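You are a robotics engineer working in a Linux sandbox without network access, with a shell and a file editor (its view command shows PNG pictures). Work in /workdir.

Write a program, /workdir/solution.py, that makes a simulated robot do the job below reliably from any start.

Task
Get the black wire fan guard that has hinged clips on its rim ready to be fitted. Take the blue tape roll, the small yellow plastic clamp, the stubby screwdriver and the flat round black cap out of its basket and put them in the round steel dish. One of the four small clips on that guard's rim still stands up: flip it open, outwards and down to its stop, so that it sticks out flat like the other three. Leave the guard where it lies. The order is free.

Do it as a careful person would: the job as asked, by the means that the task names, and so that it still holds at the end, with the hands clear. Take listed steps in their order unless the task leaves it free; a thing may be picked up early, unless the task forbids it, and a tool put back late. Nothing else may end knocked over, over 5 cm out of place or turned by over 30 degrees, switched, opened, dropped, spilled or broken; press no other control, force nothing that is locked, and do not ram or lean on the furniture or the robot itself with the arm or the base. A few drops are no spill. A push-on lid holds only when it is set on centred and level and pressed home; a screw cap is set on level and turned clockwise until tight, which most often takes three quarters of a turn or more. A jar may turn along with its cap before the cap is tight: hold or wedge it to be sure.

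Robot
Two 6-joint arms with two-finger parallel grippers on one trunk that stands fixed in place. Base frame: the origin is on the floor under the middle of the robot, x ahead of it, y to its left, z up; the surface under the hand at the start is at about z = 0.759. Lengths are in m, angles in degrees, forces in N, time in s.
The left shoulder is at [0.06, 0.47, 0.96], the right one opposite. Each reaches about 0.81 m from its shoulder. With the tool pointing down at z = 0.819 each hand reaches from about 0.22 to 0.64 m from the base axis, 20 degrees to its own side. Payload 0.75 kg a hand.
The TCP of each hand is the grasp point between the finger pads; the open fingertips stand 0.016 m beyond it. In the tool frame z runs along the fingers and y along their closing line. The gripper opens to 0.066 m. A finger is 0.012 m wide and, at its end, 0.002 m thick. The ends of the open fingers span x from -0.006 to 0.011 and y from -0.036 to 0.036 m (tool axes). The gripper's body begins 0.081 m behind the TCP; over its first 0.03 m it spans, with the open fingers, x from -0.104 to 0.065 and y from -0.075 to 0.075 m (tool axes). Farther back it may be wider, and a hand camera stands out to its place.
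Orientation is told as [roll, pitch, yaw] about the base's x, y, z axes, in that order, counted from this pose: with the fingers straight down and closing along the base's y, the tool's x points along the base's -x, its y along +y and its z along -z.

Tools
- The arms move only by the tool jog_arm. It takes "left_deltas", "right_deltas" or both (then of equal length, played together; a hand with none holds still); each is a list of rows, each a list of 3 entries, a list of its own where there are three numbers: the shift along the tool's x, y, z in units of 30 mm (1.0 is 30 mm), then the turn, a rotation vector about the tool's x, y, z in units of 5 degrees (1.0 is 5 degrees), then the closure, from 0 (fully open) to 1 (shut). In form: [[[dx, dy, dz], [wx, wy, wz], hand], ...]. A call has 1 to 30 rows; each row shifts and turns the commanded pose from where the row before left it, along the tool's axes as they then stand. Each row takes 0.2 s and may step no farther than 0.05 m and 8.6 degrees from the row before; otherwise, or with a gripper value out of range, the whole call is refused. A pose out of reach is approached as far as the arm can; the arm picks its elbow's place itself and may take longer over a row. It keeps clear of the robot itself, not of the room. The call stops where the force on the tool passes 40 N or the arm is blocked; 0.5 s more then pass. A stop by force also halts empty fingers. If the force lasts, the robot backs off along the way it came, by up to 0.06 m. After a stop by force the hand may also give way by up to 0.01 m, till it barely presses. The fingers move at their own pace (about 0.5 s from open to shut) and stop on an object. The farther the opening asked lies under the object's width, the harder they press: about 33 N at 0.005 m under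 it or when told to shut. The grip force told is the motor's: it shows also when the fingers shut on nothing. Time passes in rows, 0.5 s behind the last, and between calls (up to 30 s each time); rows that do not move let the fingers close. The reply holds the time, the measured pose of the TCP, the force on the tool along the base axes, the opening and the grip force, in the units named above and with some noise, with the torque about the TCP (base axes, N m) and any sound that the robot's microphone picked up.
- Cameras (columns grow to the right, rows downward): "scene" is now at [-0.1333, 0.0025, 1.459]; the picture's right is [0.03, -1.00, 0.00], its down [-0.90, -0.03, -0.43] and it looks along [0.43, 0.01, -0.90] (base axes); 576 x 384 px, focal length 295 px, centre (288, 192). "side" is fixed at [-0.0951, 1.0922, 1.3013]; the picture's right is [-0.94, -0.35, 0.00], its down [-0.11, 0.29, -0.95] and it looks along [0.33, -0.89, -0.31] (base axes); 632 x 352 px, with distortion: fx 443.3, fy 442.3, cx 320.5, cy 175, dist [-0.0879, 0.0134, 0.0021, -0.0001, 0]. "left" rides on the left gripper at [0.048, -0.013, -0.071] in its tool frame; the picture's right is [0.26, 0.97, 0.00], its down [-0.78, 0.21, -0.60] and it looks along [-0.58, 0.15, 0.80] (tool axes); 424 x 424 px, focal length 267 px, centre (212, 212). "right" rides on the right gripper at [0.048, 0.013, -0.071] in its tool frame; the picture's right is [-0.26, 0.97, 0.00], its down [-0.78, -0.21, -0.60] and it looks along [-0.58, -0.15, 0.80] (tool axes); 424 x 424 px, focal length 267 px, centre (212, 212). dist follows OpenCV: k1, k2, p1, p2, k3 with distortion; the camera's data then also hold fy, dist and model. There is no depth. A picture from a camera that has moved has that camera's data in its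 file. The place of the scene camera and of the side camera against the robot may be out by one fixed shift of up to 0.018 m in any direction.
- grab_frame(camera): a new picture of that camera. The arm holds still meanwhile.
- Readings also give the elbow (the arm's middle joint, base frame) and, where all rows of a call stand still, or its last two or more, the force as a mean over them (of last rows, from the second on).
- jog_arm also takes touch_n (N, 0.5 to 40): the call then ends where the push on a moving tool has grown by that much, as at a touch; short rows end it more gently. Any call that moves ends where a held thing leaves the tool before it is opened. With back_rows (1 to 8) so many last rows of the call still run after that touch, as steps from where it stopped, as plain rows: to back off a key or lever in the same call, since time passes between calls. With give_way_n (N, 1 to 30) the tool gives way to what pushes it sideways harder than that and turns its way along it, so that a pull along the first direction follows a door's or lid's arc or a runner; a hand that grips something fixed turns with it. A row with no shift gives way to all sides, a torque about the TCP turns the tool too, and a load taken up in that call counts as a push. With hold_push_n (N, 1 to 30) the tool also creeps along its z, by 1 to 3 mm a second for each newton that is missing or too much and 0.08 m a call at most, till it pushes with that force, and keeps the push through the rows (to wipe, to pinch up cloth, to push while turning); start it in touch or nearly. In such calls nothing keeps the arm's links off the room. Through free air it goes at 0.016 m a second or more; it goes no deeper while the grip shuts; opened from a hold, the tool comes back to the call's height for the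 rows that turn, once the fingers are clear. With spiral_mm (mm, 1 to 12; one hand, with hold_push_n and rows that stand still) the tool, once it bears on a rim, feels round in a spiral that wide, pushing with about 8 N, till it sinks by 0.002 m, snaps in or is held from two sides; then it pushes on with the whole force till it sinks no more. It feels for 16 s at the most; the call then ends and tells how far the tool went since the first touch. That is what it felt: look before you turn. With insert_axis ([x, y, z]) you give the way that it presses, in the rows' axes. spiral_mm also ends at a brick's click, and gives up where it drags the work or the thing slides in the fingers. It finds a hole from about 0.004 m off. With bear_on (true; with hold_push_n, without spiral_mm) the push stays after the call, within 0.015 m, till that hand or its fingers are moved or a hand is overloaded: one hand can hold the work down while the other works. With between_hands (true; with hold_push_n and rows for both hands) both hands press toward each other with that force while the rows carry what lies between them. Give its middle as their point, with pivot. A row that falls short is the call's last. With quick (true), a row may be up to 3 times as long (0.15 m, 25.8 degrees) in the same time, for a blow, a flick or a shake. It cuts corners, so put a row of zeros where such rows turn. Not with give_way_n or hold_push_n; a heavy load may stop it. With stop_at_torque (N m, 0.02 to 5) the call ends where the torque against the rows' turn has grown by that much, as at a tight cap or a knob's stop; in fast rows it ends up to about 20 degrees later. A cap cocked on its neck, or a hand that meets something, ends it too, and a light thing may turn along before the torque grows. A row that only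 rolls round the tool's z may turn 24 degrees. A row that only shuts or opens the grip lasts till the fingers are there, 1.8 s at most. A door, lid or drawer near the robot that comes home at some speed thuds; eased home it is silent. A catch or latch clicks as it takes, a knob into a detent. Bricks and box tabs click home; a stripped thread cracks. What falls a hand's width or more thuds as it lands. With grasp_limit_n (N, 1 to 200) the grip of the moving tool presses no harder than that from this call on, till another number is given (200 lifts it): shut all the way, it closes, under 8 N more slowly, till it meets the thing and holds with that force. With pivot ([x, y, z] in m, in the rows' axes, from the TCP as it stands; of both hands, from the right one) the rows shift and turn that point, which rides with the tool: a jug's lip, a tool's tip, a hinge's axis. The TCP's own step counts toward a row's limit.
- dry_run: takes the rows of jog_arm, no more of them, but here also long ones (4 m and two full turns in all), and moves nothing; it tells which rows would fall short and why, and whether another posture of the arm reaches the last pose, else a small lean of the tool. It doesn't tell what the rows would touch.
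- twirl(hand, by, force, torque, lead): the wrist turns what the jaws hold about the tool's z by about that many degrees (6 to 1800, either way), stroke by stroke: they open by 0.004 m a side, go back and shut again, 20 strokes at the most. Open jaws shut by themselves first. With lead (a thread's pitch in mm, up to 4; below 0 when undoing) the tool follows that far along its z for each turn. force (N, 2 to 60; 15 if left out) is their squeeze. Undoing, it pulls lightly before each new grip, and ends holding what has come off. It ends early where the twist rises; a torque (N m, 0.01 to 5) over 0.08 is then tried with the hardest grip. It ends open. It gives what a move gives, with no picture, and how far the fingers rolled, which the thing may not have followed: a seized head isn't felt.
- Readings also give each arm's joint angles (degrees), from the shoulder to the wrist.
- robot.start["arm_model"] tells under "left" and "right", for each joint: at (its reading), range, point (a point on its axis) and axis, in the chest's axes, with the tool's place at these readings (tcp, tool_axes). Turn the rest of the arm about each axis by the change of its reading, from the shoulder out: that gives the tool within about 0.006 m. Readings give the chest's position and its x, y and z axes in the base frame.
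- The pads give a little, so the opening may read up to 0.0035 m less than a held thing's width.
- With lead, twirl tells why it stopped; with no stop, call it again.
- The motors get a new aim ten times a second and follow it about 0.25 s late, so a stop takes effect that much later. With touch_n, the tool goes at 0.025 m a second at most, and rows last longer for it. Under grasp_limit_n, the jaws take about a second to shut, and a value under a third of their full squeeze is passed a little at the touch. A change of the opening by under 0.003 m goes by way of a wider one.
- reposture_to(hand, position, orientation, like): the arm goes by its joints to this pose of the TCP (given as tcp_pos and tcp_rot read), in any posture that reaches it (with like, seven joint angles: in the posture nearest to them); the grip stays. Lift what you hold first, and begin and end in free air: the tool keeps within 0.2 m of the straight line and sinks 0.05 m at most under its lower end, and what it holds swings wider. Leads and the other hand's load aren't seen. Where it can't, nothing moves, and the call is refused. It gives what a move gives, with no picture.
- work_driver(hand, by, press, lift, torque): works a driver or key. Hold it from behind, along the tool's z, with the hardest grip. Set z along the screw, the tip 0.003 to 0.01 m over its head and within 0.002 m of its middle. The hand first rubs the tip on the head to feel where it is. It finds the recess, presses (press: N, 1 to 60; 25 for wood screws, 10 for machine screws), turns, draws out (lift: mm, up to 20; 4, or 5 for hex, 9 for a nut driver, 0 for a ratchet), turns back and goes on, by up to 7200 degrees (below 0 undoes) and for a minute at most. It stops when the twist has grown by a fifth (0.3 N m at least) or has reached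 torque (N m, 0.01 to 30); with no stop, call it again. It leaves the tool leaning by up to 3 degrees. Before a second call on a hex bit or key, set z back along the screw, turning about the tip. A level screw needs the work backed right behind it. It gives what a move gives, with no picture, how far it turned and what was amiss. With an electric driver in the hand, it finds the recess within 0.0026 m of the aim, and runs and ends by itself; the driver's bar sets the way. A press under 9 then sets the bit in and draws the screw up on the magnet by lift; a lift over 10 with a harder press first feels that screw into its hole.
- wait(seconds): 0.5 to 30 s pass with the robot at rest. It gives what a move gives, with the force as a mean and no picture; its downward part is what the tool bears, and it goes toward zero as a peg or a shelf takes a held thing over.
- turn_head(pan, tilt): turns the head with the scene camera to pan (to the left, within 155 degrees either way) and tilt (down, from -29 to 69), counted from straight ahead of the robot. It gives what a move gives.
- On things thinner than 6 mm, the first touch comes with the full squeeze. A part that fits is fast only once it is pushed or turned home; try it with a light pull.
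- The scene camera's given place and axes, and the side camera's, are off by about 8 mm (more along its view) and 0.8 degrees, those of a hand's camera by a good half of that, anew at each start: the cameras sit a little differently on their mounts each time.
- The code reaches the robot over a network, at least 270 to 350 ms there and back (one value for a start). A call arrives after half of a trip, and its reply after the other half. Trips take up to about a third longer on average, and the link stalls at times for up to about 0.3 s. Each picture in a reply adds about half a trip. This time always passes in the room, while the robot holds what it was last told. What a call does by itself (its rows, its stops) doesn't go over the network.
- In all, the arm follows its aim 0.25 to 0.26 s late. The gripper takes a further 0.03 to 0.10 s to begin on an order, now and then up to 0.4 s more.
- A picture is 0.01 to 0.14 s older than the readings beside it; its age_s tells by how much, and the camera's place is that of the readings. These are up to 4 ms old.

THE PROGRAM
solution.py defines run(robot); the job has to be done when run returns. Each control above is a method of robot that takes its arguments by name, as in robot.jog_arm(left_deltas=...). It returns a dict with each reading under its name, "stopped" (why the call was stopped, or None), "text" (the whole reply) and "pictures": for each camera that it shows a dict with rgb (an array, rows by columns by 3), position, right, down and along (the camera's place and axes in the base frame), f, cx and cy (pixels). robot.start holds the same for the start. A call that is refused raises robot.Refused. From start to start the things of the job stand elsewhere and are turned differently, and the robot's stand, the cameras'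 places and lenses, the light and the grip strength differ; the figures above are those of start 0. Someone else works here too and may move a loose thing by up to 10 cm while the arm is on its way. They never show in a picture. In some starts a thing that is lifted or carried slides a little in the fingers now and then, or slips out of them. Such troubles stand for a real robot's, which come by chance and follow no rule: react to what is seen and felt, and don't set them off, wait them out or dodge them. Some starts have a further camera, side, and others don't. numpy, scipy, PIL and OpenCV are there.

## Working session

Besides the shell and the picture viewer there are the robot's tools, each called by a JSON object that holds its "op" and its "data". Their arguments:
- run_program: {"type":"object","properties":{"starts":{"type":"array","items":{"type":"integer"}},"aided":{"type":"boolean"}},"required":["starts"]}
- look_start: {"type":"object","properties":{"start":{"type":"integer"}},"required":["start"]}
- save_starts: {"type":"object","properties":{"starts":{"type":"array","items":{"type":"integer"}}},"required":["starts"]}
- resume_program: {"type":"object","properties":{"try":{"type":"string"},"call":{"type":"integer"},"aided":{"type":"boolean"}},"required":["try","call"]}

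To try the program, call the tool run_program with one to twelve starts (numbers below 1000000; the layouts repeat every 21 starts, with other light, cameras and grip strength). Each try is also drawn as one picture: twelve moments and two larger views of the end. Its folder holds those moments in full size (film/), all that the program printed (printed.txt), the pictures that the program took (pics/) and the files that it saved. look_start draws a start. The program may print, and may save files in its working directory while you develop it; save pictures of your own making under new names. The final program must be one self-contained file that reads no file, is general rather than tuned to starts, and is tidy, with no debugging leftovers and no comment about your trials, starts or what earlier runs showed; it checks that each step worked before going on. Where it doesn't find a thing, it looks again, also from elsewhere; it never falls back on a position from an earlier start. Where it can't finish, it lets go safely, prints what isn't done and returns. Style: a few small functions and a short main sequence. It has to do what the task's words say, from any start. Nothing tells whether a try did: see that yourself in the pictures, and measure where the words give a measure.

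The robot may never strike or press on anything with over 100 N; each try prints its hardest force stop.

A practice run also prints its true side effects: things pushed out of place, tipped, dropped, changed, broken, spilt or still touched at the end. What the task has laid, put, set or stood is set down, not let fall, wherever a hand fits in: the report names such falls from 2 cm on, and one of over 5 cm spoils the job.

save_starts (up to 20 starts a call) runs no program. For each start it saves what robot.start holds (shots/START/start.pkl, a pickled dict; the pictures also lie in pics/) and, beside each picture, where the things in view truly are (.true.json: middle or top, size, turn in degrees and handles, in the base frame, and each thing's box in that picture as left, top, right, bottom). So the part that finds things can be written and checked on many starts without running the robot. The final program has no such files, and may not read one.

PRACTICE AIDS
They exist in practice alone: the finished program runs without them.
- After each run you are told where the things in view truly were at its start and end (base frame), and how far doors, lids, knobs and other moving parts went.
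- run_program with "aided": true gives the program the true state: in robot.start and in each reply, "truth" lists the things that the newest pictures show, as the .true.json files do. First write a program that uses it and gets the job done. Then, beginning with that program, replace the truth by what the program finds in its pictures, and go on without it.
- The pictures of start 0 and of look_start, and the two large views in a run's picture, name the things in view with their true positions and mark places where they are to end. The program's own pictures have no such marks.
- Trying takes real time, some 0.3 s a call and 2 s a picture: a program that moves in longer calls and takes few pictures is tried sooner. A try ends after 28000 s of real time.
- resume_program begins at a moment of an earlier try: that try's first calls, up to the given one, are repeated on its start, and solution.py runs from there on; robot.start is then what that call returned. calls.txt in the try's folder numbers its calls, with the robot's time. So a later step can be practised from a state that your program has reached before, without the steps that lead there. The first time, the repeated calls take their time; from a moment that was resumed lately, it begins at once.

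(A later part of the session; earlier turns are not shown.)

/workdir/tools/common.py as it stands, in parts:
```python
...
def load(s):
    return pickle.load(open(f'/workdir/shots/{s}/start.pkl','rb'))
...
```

View /tmp/m0.png

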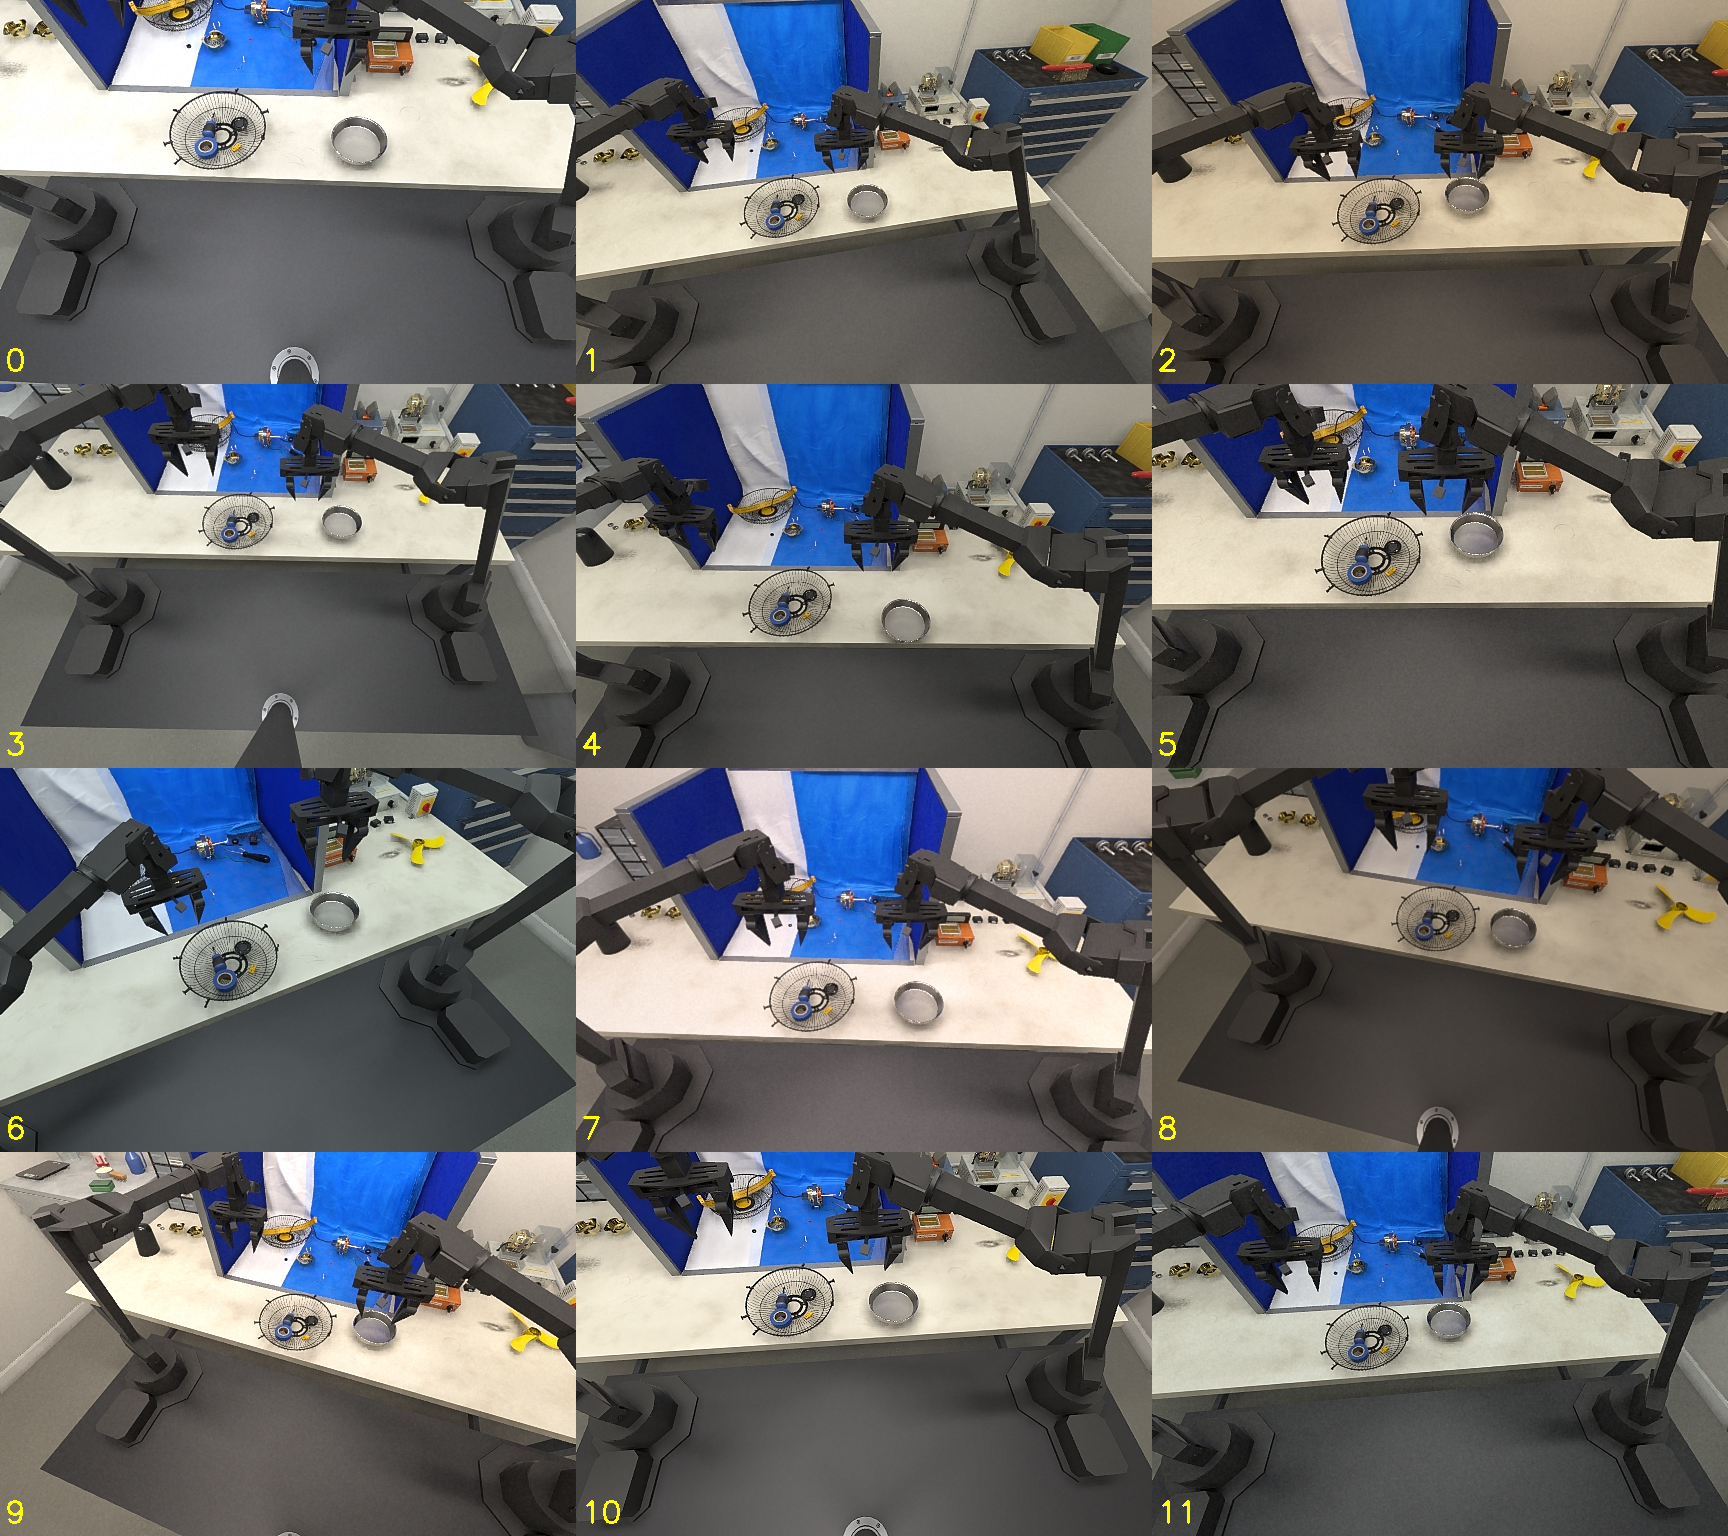

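View /tmp/m1.png

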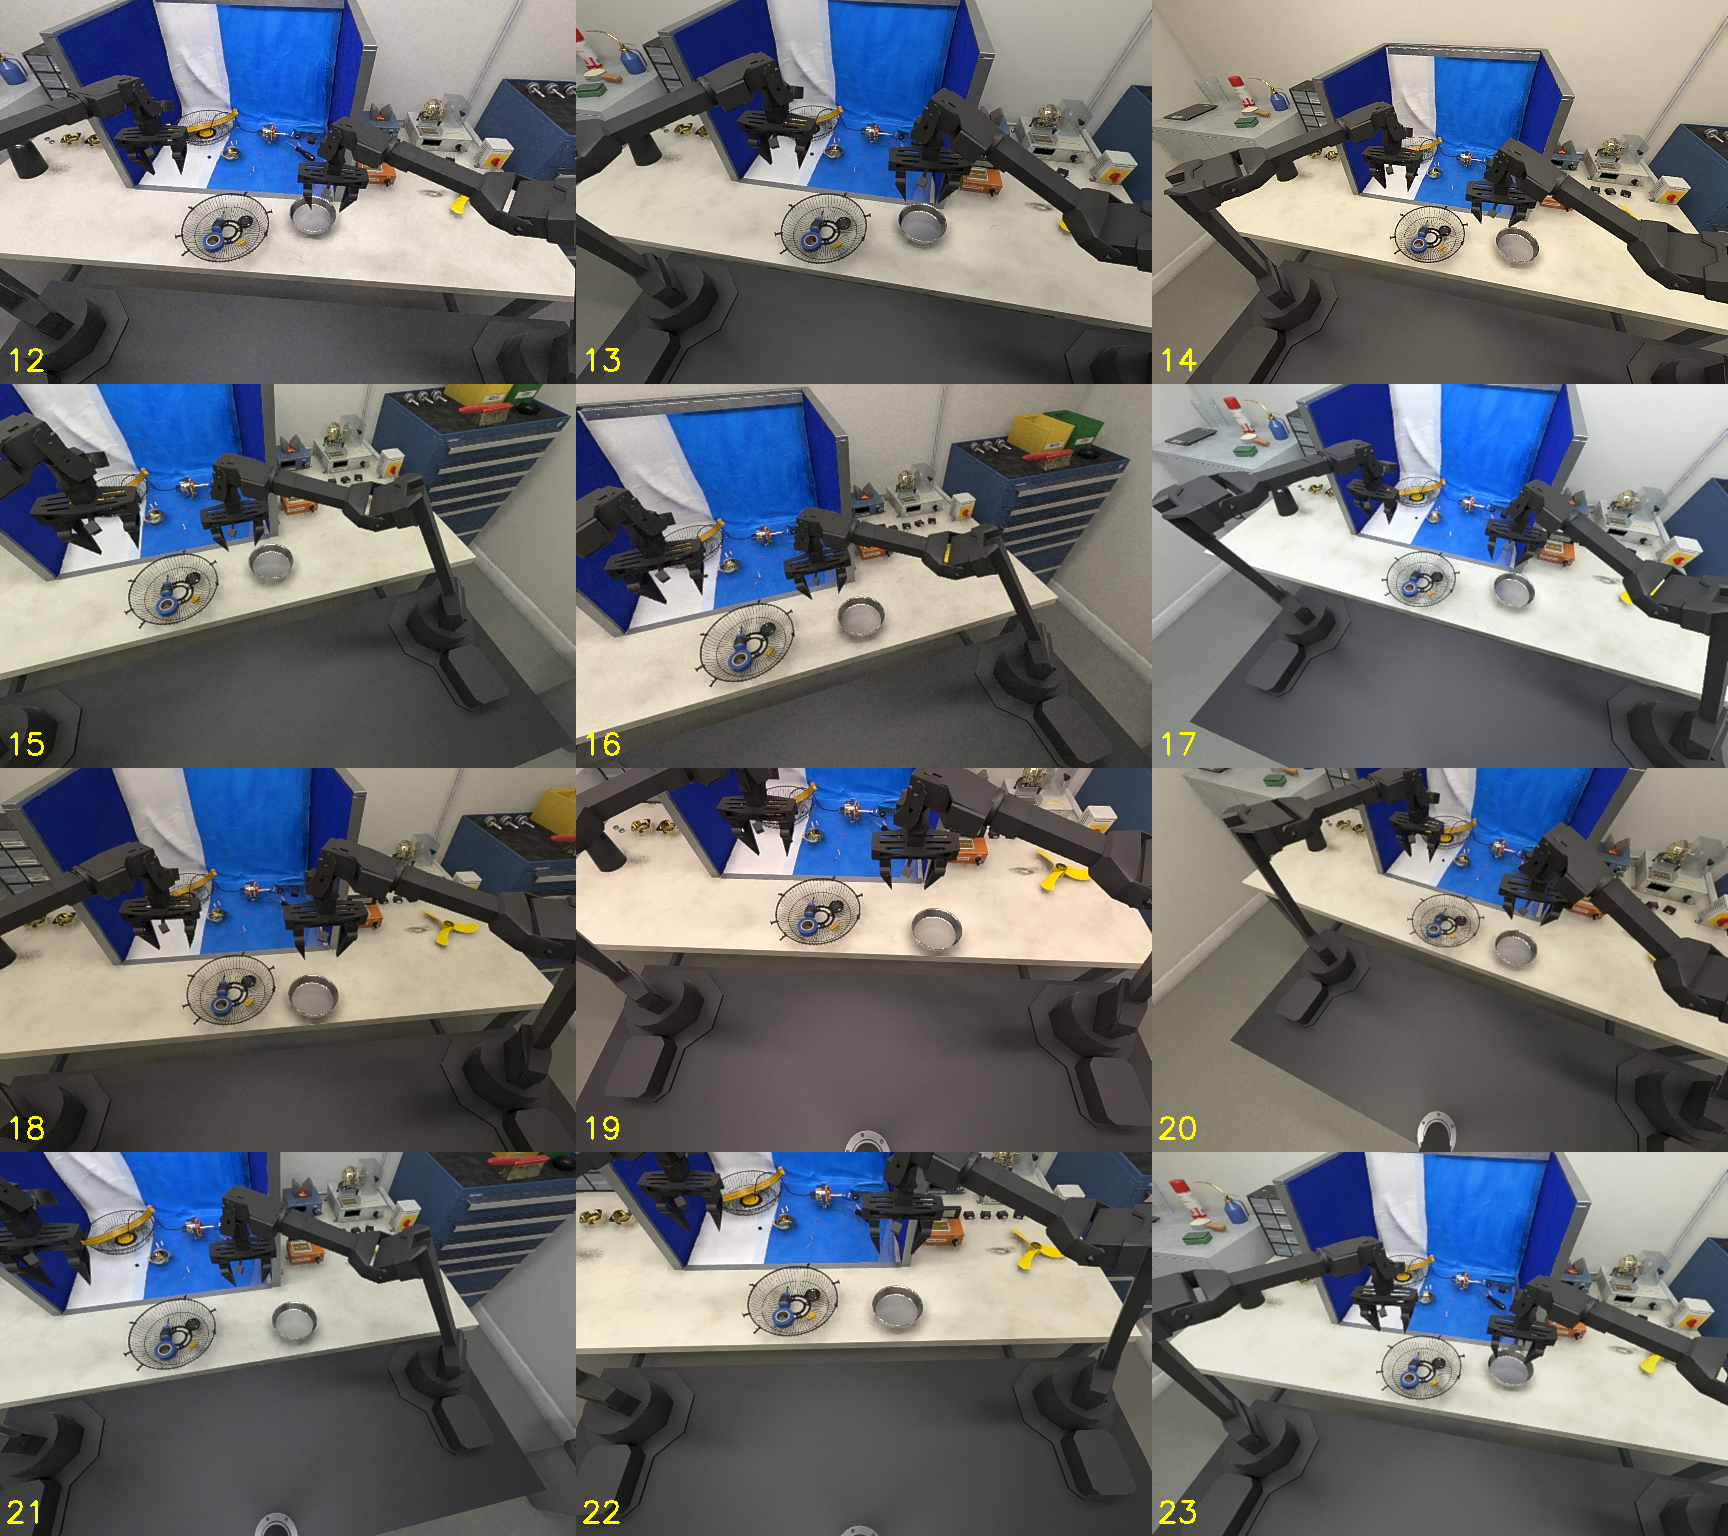

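```bash
cd /workdir; cat > tools/base.py <<'E'
import numpy as np, cv2, pickle, time
from scipy.spatial.transform import Rotation as Rot

DOWN = np.diag([-1.0, 1.0, -1.0])
def rot_of(rpy): return Rot.from_euler('xyz', rpy, degrees=True).as_matrix() @ DOWN
def down(yaw, tilt=0.0):
    return Rot.from_euler('z', yaw, degrees=True).as_matrix() @ Rot.from_euler('y', -tilt, degrees=True).as_matrix() @ DOWN
LOG=[]
class Arm:
    def __init__(s, robot, side):
        s.robot, s.side = robot, side
        s.read(robot.start); s.cp, s.cR = s.p.copy(), s.R.copy(); s.grip=0.0
    def read(s, r):
        s.r=r
        s.p=np.array(r[s.side+'_tcp_pos']); s.R=rot_of(r[s.side+'_tcp_rot'])
        s.gap=r[s.side+'_finger_gap']; s.F=np.array(r[s.side+'_ft_force'])
    def rows(s, p, R, grip, step=0.04, turn=8.0):
        rv=Rot.from_matrix(s.cR.T@R).as_rotvec()
        n=int(max(1,np.ceil(np.linalg.norm(p-s.cp)/step),np.ceil(np.degrees(np.linalg.norm(rv))/turn)))
        d=(p-s.cp)/n; out=[]; Rk=s.cR; dR=Rot.from_rotvec(rv/n).as_matrix()
        for k in range(n):
            out.append([(Rk.T@d/0.03).tolist(),(np.degrees(rv/n)/5).tolist(),grip]); Rk=Rk@dR
        s.cp,s.cR=np.array(p,float),R
        return out
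    def go(s,p=None,R=None,grip=None,step=0.04,still=0,**kw):
        p=s.cp if p is None else np.array(p,float); R=s.cR if R is None else R
        if grip is not None: s.grip=grip
        rows=s.rows(p,R,s.grip,step)+[[[0,0,0],[0,0,0],s.grip]]*still
        t=time.time()
        r=s.robot.jog_arm(**{s.side+'_deltas':rows},**kw); s.read(r)
        print(s.side,'t',r['time_s'],'n',len(rows),'cmd',s.cp.round(4),'err mm',((s.p-s.cp)*1e3).round(1),'rot err',np.degrees(Rot.from_matrix(s.R@s.cR.T).as_rotvec()).round(1),'F',s.F,'gap',s.gap,r[s.side+'_finger_force'],r['stopped'],list(r.get('pictures',{})),round(time.time()-t,1))
        return r
    def look(s,cam=None):
        r=s.robot.grab_frame(camera=cam or s.side)
        LOG.append(r); return r
def dump():
    pickle.dump(LOG,open('log.pkl','wb'))
E
cat tools/base.py > solution.py; cat >> solution.py <<'E'
def run(robot):
    print([m for m in dir(robot) if not m.startswith('_')])
    T={t['name']:t for t in robot.start['truth']}
    g=np.array(T['rear fan guard']['centre']); d=np.array(T['steel parts dish']['centre'])
    L=Arm(robot,'left'); R=Arm(robot,'right')
    r=R.go([d[0],d[1]-0.1,0.95],down(0,0)); print(r['text']); r=R.look(); print(r['text']); print(r.keys())
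    R.go([d[0]-0.03,d[1],0.86],down(0,0)); R.look()
    R.go([0.3,-0.35,1.0],down(0,0))
    L.go([g[0]-0.05,g[1],0.98],down(0,-20)); L.look()
    L.go([g[0]-0.02,g[1],0.92],down(0,-25)); L.look()
    L.go([g[0]-0.03,g[1],0.90],down(0,0)); L.look()
    L.go([g[0],g[1],0.85],down(0,0)); L.look()
    for n in ['base cap','plain yoke clamp','insulating tape','stubby screwdriver']:
        c=np.array(T[n]['centre'])
        L.go([c[0],c[1],0.83],down(0,0)); L.look()
    c=np.array(T['left front guard clip']['centre'])
    L.go([c[0],c[1],0.87],down(0,0)); L.look()
    L.go([c[0]+0.02,c[1]+0.05,0.85],down(-90,0)); L.look()
    L.go([c[0]+0.02,c[1]+0.05,0.85],down(-90,0),grip=1.0,still=4); L.look()
    L.look('side'); L.look('scene')
    dump()
E
```

```text
(no output)
```

{"op": "run_program", "data": {"starts": [0], "aided": true}}

```text
start 0: the program ran to its end; ended at 32 s after 29 calls; force stops 0; side effects: none; picture: runs/003_start0/film.png
truly, at the start (base frame, m): base cap middle [0.4, 0.18, 0.768], turned -90.0 degrees; steel parts dish middle [0.338, -0.155, 0.78], turned -89.0 degrees; plain yoke clamp middle [0.32, 0.18, 0.767], turned -45.0 degrees; insulating tape middle [0.31, 0.26, 0.773], turned -90.0 degrees; stubby screwdriver middle [0.39, 0.26, 0.779], turned 0.0 degrees; left front guard clip middle [0.327, 0.099, 0.815], turned to 0.0 degrees (shut 0.0, open 90.0); right back guard clip middle [0.418, 0.361, 0.797], turned to 90.0 degrees (shut 0.0, open 90.0); left back guard clip middle [0.25, 0.322, 0.797], turned to 90.0 degrees (shut 0.0, open 90.0); right front guard clip middle [0.499, 0.195, 0.797], turned to 90.0 degrees (shut 0.0, open 90.0); rear fan guard middle [0.36, 0.23, 0.784], turned 0.0 degrees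; meter switch middle [0.616, -0.31, 0.782], turned to 0.0 degrees (shut 0.0, open 90.0)
truly, at the end (base frame, m): base cap middle [0.4, 0.18, 0.768], turned -90.0 degrees; steel parts dish middle [0.338, -0.155, 0.78], turned -89.0 degrees; plain yoke clamp middle [0.32, 0.18, 0.767], turned -45.0 degrees; insulating tape middle [0.31, 0.26, 0.773], turned -90.0 degrees; stubby screwdriver middle [0.39, 0.26, 0.779], turned 0.0 degrees; left front guard clip middle [0.327, 0.099, 0.815], turned to 0.0 degrees (shut 0.0, open 90.0); rear fan guard middle [0.36, 0.23, 0.784], turned 0.0 degrees; right front guard clip middle [0.499, 0.195, 0.797], turned to 90.0 degrees (shut 0.0, open 90.0); left back guard clip middle [0.25, 0.322, 0.797], turned to 90.0 degrees (shut 0.0, open 90.0); right back guard clip middle [0.418, 0.361, 0.797], turned to 90.0 degrees (shut 0.0, open 90.0); meter switch middle [0.616, -0.31, 0.782], turned to 0.0 degrees (shut 0.0, open 90.0); front end shield middle [0.74, 0.301, 0.772], turned -38.0 degrees; fan propeller middle [0.582, -0.601, 0.778], turned -90.0 degrees; worn bearing middle [0.727, 0.392, 0.763], turned -90.0 degrees
truly, parts that move: left front guard clip turns from 0 (shut) to 90 (open) degrees: 0 at the start, 0 to 0 on the way, 0 at the end; right back guard clip turns from 0 (shut) to 90 (open) degrees: 90 at the start, 90 to 90 on the way, 90 at the end; left back guard clip turns from 0 (shut) to 90 (open) degrees: 90 at the start, 90 to 90 on the way, 90 at the end; right front guard clip turns from 0 (shut) to 90 (open) degrees: 90 at the start, 90 to 90 on the way, 90 at the end; meter switch turns from 0 (shut) to 90 (open) degrees: 0 at the start, 0 to 0 on the way, 0 at the end
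5, 0.0]
left_ft_force: [4.1, -1.0, 3.7]
left_moment: [0.17, 0.25, 0.01]
left_finger_gap: 0.066
left_finger_force: 0.0
left_joint angles: [18.1, -6.8, 0.0, 87.7, 0.1, 99.6, 18.1]
left_elbow: [0.0829, 0.463, 1.2649]
right_tcp_pos: [0.3376, -0.2523, 0.9461]
right_tcp_rot: [-0.3, 0.6, 0.1]
right_ft_force: [11.3, 11.1, 0.8]
right_moment: [-0.24, 0.2, 0.02]
right_finger_gap: 0.066
right_finger_force: 0.0
right_joint angles: [38.0, 3.2, 0.0, 108.4, 0.2, 69.1, 37.7]
right_elbow: [0.1201, -0.423, 1.2558]
right joints allow a turn about the tool's z of: [130.0, -210.0]
chest position: [-0.0001, -0.0, 0.9599]
chest axes: [[1.0, 0.0, 0.0], [0.0, 1.0, 0.0], [0.0, 0.0, 1.0]]
head pan, tilt: [1.9, 64.4]
taken
dict_keys(['stopped', 'text', 'taken', 'truth', 'pictures'])
right t 4.1 n 4 cmd [ 0.308 -0.155  0.86 ] err mm [-1.1 -5.   6. ] rot err [ 0.3 -0.1  0. ] F [ -7.6 -11.4   2. ] gap 0.066 0.0 None [] 1.3
right t 6.8 n 7 cmd [ 0.3  -0.35  1.  ] err mm [ 0.2  0.9 -4.4] rot err [0.3 0.5 0.1] F [ 7.1  4.9 -1.9] gap 0.066 0.1 None [] 2.8
left t 8.9 n 6 cmd [0.31 0.23 0.98] err mm [1.8 1.2 2.9] rot err [ 0.4 -0.4 -0.2] F [-5.7  5.6  1.8] gap 0.066 0.1 None [] 1.9
left t 10.7 n 2 cmd [0.34 0.23 0.92] err mm [-3.1  0.5  2. ] rot err [ 0.4 -0.4 -0.2] F [-11.8   7.7  -0.1] gap 0.066 0.1 None [] 2.0
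left t 12.8 n 4 cmd [0.33 0.23 0.9 ] err mm [ 1.1  1.  -7.6] rot err [0.8 1.2 0.1] F [12.1 -9.4 -2.1] gap 0.066 0.1 None [] 1.4
left t 14.5 n 2 cmd [0.36 0.23 0.85] err mm [-2.9 -0.1  3.1] rot err [ 0.3  0.1 -0.1] F [-10.5   7.4   1.8] gap 0.066 0.1 None [] 1.2
left t 16.2 n 2 cmd [0.4  0.18 0.83] err mm [-1.4  3.9  2.3] rot err [ 0.1 -0.2  0. ] F [-10.2  10.4   1.1] gap 0.066 0.0 None [] 1.9
left t 18.1 n 3 cmd [0.32 0.18 0.83] err mm [  0.2   4.1 -10.7] rot err [ 1.4  1.  -0. ] F [ 11.6 -11.1  -5.2] gap 0.066 0.1 None [] 1.7
left t 20.0 n 3 cmd [0.31 0.26 0.83] err mm [-3.3 -0.6 -6.9] rot err [ 1.1  0.9 -0.1] F [  9.1 -10.1  -5.6] gap 0.066 0.0 None [] 2.1
left t 21.9 n 3 cmd [0.39 0.26 0.83] err mm [-1.4  0.8  3.7] rot err [ 0.1 -0.3 -0.2] F [-12.2   6.4   1.7] gap 0.066 0.1 None [] 2.3
left t 24.3 n 5 cmd [0.327 0.099 0.87 ] err mm [0.2 3.9 2. ] rot err [ 0.2 -0.2 -0.1] F [-9.3 14.1  0.2] gap 0.066 0.1 None [] 2.0
left t 28.1 n 12 cmd [0.347 0.149 0.85 ] err mm [ -2.    1.5 -12. ] rot err [1.6 0.8 0.2] F [ 11.1 -14.   -4.4] gap 0.066 0.2 None [] 3.0
left t 30.8 n 5 cmd [0.347 0.149 0.85 ] err mm [ -1.9   2.3 -12.2] rot err [1.6 0.9 0.1] F [ 7.  -8.7 -5.6] gap 0.0 24.5 None [] 2.4
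```

```bash
cd /workdir; ls -R runs/003_start0 | head -80; head -c 1500 runs/003_start0/printed.txt; cat runs/003_start0/calls.txt | cut -c1-200 | head -8; ls pics
```

```text
runs/003_start0:
calls.txt
film
film.png
log.pkl
pics
printed.txt
solution.py

runs/003_start0/film:
00_0s.png
01_7s.png
02_7s.png
03_13s.png
04_18s.png
05_18s.png
06_24s.png
07_24s.png
08_31s.png
09_32s.png
10_32s.png
11_32s.png

runs/003_start0/pics:
000_left.json
000_left.png
000_right.json
000_right.png
000_scene.json
000_scene.png
000_side.json
000_side.png
002_right.json
002_right.png
004_right.json
004_right.png
008_left.json
008_left.png
010_left.json
010_left.png
013_left.json
013_left.png
015_left.json
015_left.png
017_left.json
017_left.png
020_left.json
020_left.png
022_left.json
022_left.png
024_left.json
024_left.png
027_left.json
027_left.png
029_left.json
029_left.png
032_left.json
032_left.png
033_side.json
033_side.png
034_scene.json
034_scene.png
['Refused', 'start']
right t 1.9 n 6 cmd [ 0.338 -0.255  0.95 ] err mm [-0.4  2.7 -3.9] rot err [-0.3  0.6  0.1] F [11.3 11.1  0.8] gap 0.066 0.0 None [] 2.2
time_s: 1.9
left_tcp_pos: [0.3627, 0.3707, 1.1126]
left_tcp_rot: [0.1, 0.5, 0.0]
left_ft_force: [4.1, -1.0, 3.7]
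left_moment: [0.17, 0.25, 0.01]
left_finger_gap: 0.066
left_finger_force: 0.0
left_joint angles: [18.1, -6.8, 0.0, 87.7, 0.1, 99.6, 18.1]
left_elbow: [0.0829, 0.463, 1.2649]
right_tcp_pos: [0.3376, -0.2523, 0.9461]
right_tcp_rot: [-0.3, 0.6, 0.1]
right_ft_force: [11.3, 11.1, 0.8]
right_moment: [-0.24, 0.2, 0.02]
right_finger_gap: 0.066
right_finger_force: 0.0
right_joint angles: [38.0, 3.2, 0.0, 108.4, 0.2, 69.1, 37.7]
right_elbow: [0.1201, -0.423, 1.2558]
right joints allow a turn about the tool's z of: [130.0, -210.0]
chest position: [-0.0001, -0.0, 0.9599]
chest axes: [[1.0, 0.0, 0.0], [0.0, 1.0, 0.0], [0.0, 0.0, 1.0]]
head pan, tilt: [1.9, 64.4]
taken
dict_keys(['stopped', 'text', 'taken', 'truth', 'pictures'])
right t 4.1 n 4 cmd [ 0.308 -0.155  0.86 ] err mm [-1.1 -5.   6. ] rot err [ 0.3 -0.1  0. ] F [ -7.6 -11.4   2. ] gap 0.066 0.0 None [] 1.3
right t 6.8 n 7 cmd [ 0.3  -0.35  1.  ] err mm [ 0.2  0.9 -4.4] rot err [0.3 0.5 0.1] F [ 7.1  4.9 -1.9] gap 0.066 0.1 None [] 2.8
left t 8.9 n 6 cmd [0.31 0.23 0.98] err mm [1.8 1.2 2.9] rot err [ 0.4 -0.4 -0.2] F [-5.7  5.6  1.8] gap 0.066 0.1 None [] 1.9
left t 10.7 n 2 cmd [0.34 0.23 0.92] err mm [-3.1  0.5  2. ] rot err [ 0.4 -0.4 -0.2] F [-11.8   7.7  -0.11 1.9 s jog_arm
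2 2.3 s grab_frame
3 4.1 s jog_arm
4 4.4 s grab_frame
5 6.8 s jog_arm
6 8.9 s jog_arm
7 9.3 s grab_frame
8 10.7 s jog_arm
```

View /workdir/runs/003_start0/film.png

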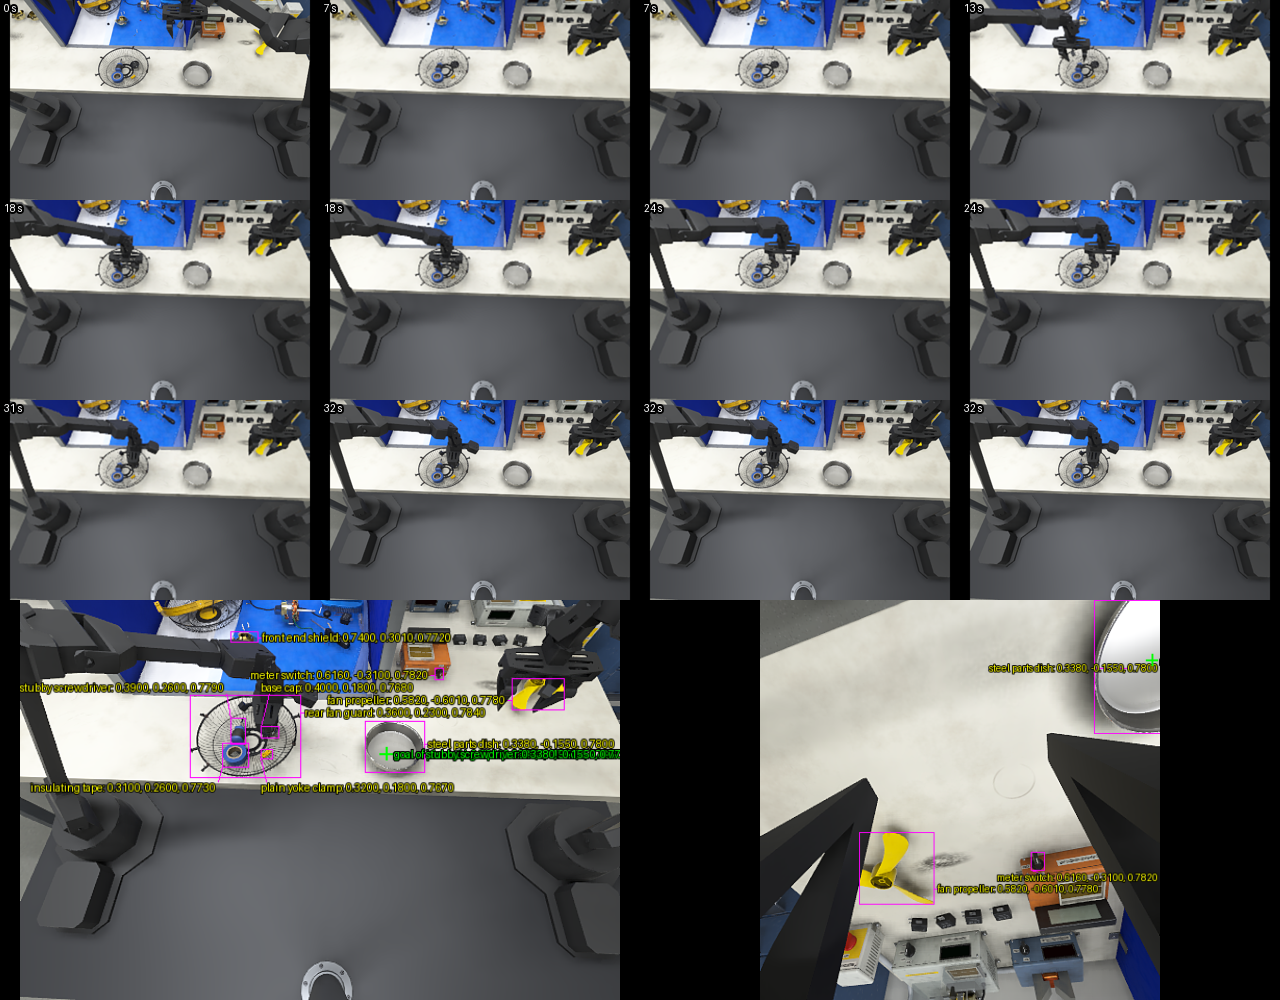

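```bash
cd /workdir; cat > tools/mont.py <<'E'
import sys,cv2,numpy as np,os
# usage: mont.py out cols scale files...
out,cols,sc=sys.argv[1],int(sys.argv[2]),float(sys.argv[3]); fs=sys.argv[4:]
ims=[]
for f in fs:
    im=cv2.imread(f); im=cv2.resize(im,None,fx=sc,fy=sc,interpolation=cv2.INTER_CUBIC if sc>1 else cv2.INTER_AREA)
    cv2.putText(im,os.path.basename(f)[:-4],(3,im.shape[0]-6),0,0.45,(0,255,255),1); ims.append(im)
H=max(i.shape[0] for i in ims);W=max(i.shape[1] for i in ims)
ims=[cv2.copyMakeBorder(i,0,H-i.shape[0],0,W-i.shape[1],0) for i in ims]
while len(ims)%cols: ims.append(np.zeros_like(ims[0]))
cv2.imwrite(out,np.vstack([np.hstack(ims[i:i+cols]) for i in range(0,len(ims),cols)]))
E
P=runs/003_start0/pics; python3 tools/mont.py /tmp/m.png 4 1 $P/002_right.png $P/004_right.png $P/0{08,10,13,15,17,20,22,24,27,32}_left.png
```

```text
(no output)
```

View /tmp/m.png

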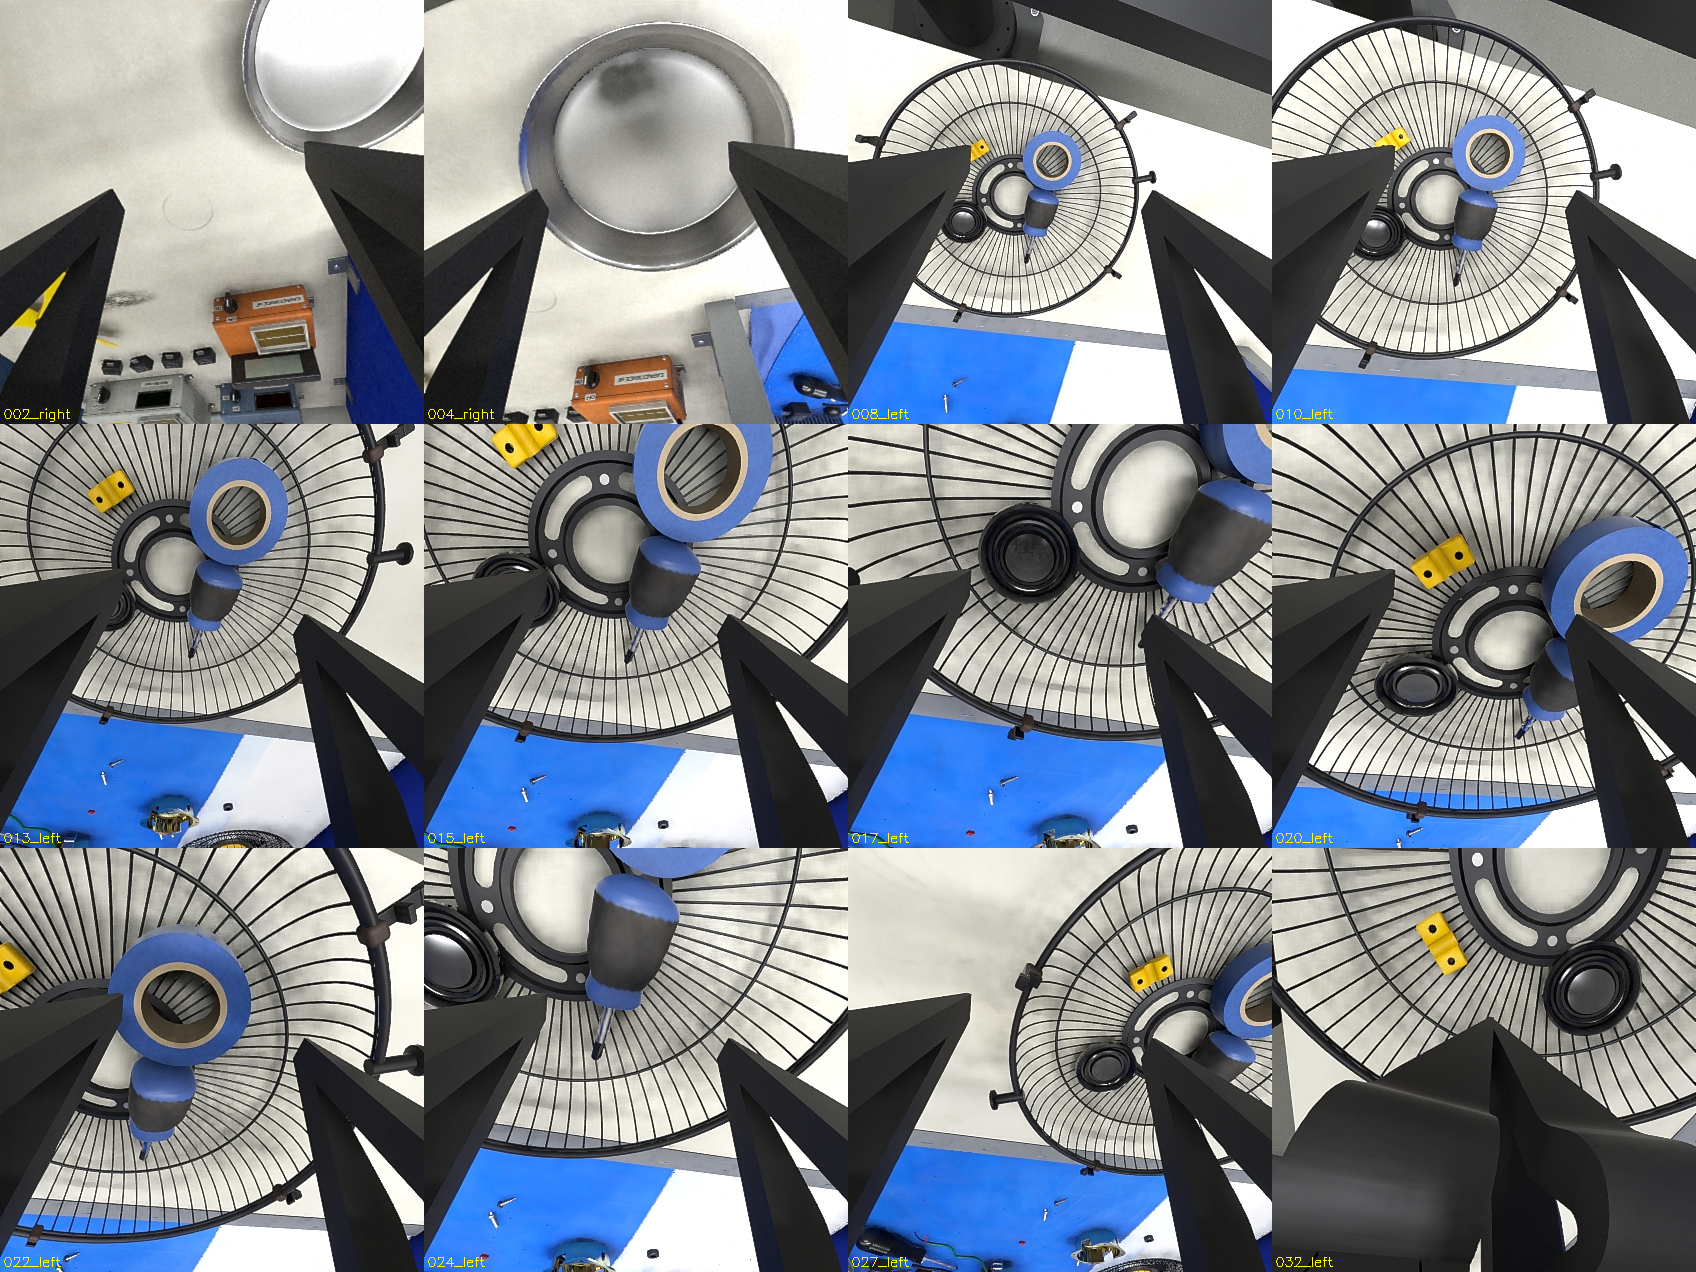

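```bash
cd /workdir; cat > /tmp/a.py <<'E'
import pickle,cv2,numpy as np
L=pickle.load(open('runs/003_start0/log.pkl','rb'))
print(L[2]['taken'], L[2].keys(), L[2]['pictures']['left'].keys())
def proj(c,P):
    d=np.atleast_2d(P)-c['position']; z=d@c['along']
    return np.c_[c['cx']+c['f']*(d@c['right'])/z,c['cy']+c['f']*(d@c['down'])/z]
def circ(c,r,z): 
    a=np.linspace(0,2*np.pi,90); return np.c_[c[0]+r*np.cos(a),c[1]+r*np.sin(a),z+0*a]
ims=[]
for i in [1,2,4,10]:
    c=list(L[i]['pictures'].values())[0]; im=cv2.resize(c['rgb'][...,::-1],None,fx=2,fy=2,interpolation=cv2.INTER_CUBIC)
    for P in [circ([.36,.23],.13,.802),circ([.31,.26],.031,.783),circ([.4,.18],.025,.771),circ([.338,-.155],.075,.801),np.array([[.32,.18,.77],[.327,.098,.822],[.329,.104,.802]])]:
        for u,v in proj(c,P)*2: 
            if abs(u)<3000 and abs(v)<3000: cv2.circle(im,(int(u),int(v)),2,(0,0,255),-1)
    ims.append(im)
cv2.imwrite('/tmp/m.png',np.vstack([np.hstack(ims[:2]),np.hstack(ims[2:])]))
def crop(i,x,y,w,s):
    c=list(L[i]['pictures'].values())[0]; im=cv2.copyMakeBorder(c['rgb'][...,::-1],100,100,100,100,0)
    im=im[y+100-w:y+100+w,x+100-w:x+100+w]; im=(255*(im/255.)**0.6).astype(np.uint8)
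    return cv2.resize(im,(s,s),interpolation=cv2.INTER_CUBIC)
cv2.imwrite('/tmp/z.png',np.hstack([crop(8,385,75,45,400),crop(10,178,128,30,400),crop(2,25,142,25,400),crop(3,310,100,25,400)]))
E
python3 /tmp/a.py
```

```text
 dict_keys(['stopped', 'text', 'taken', 'truth', 'pictures']) dict_keys(['position', 'right', 'down', 'along', 'f', 'cx', 'cy', 'age_s', 'rgb'])
```

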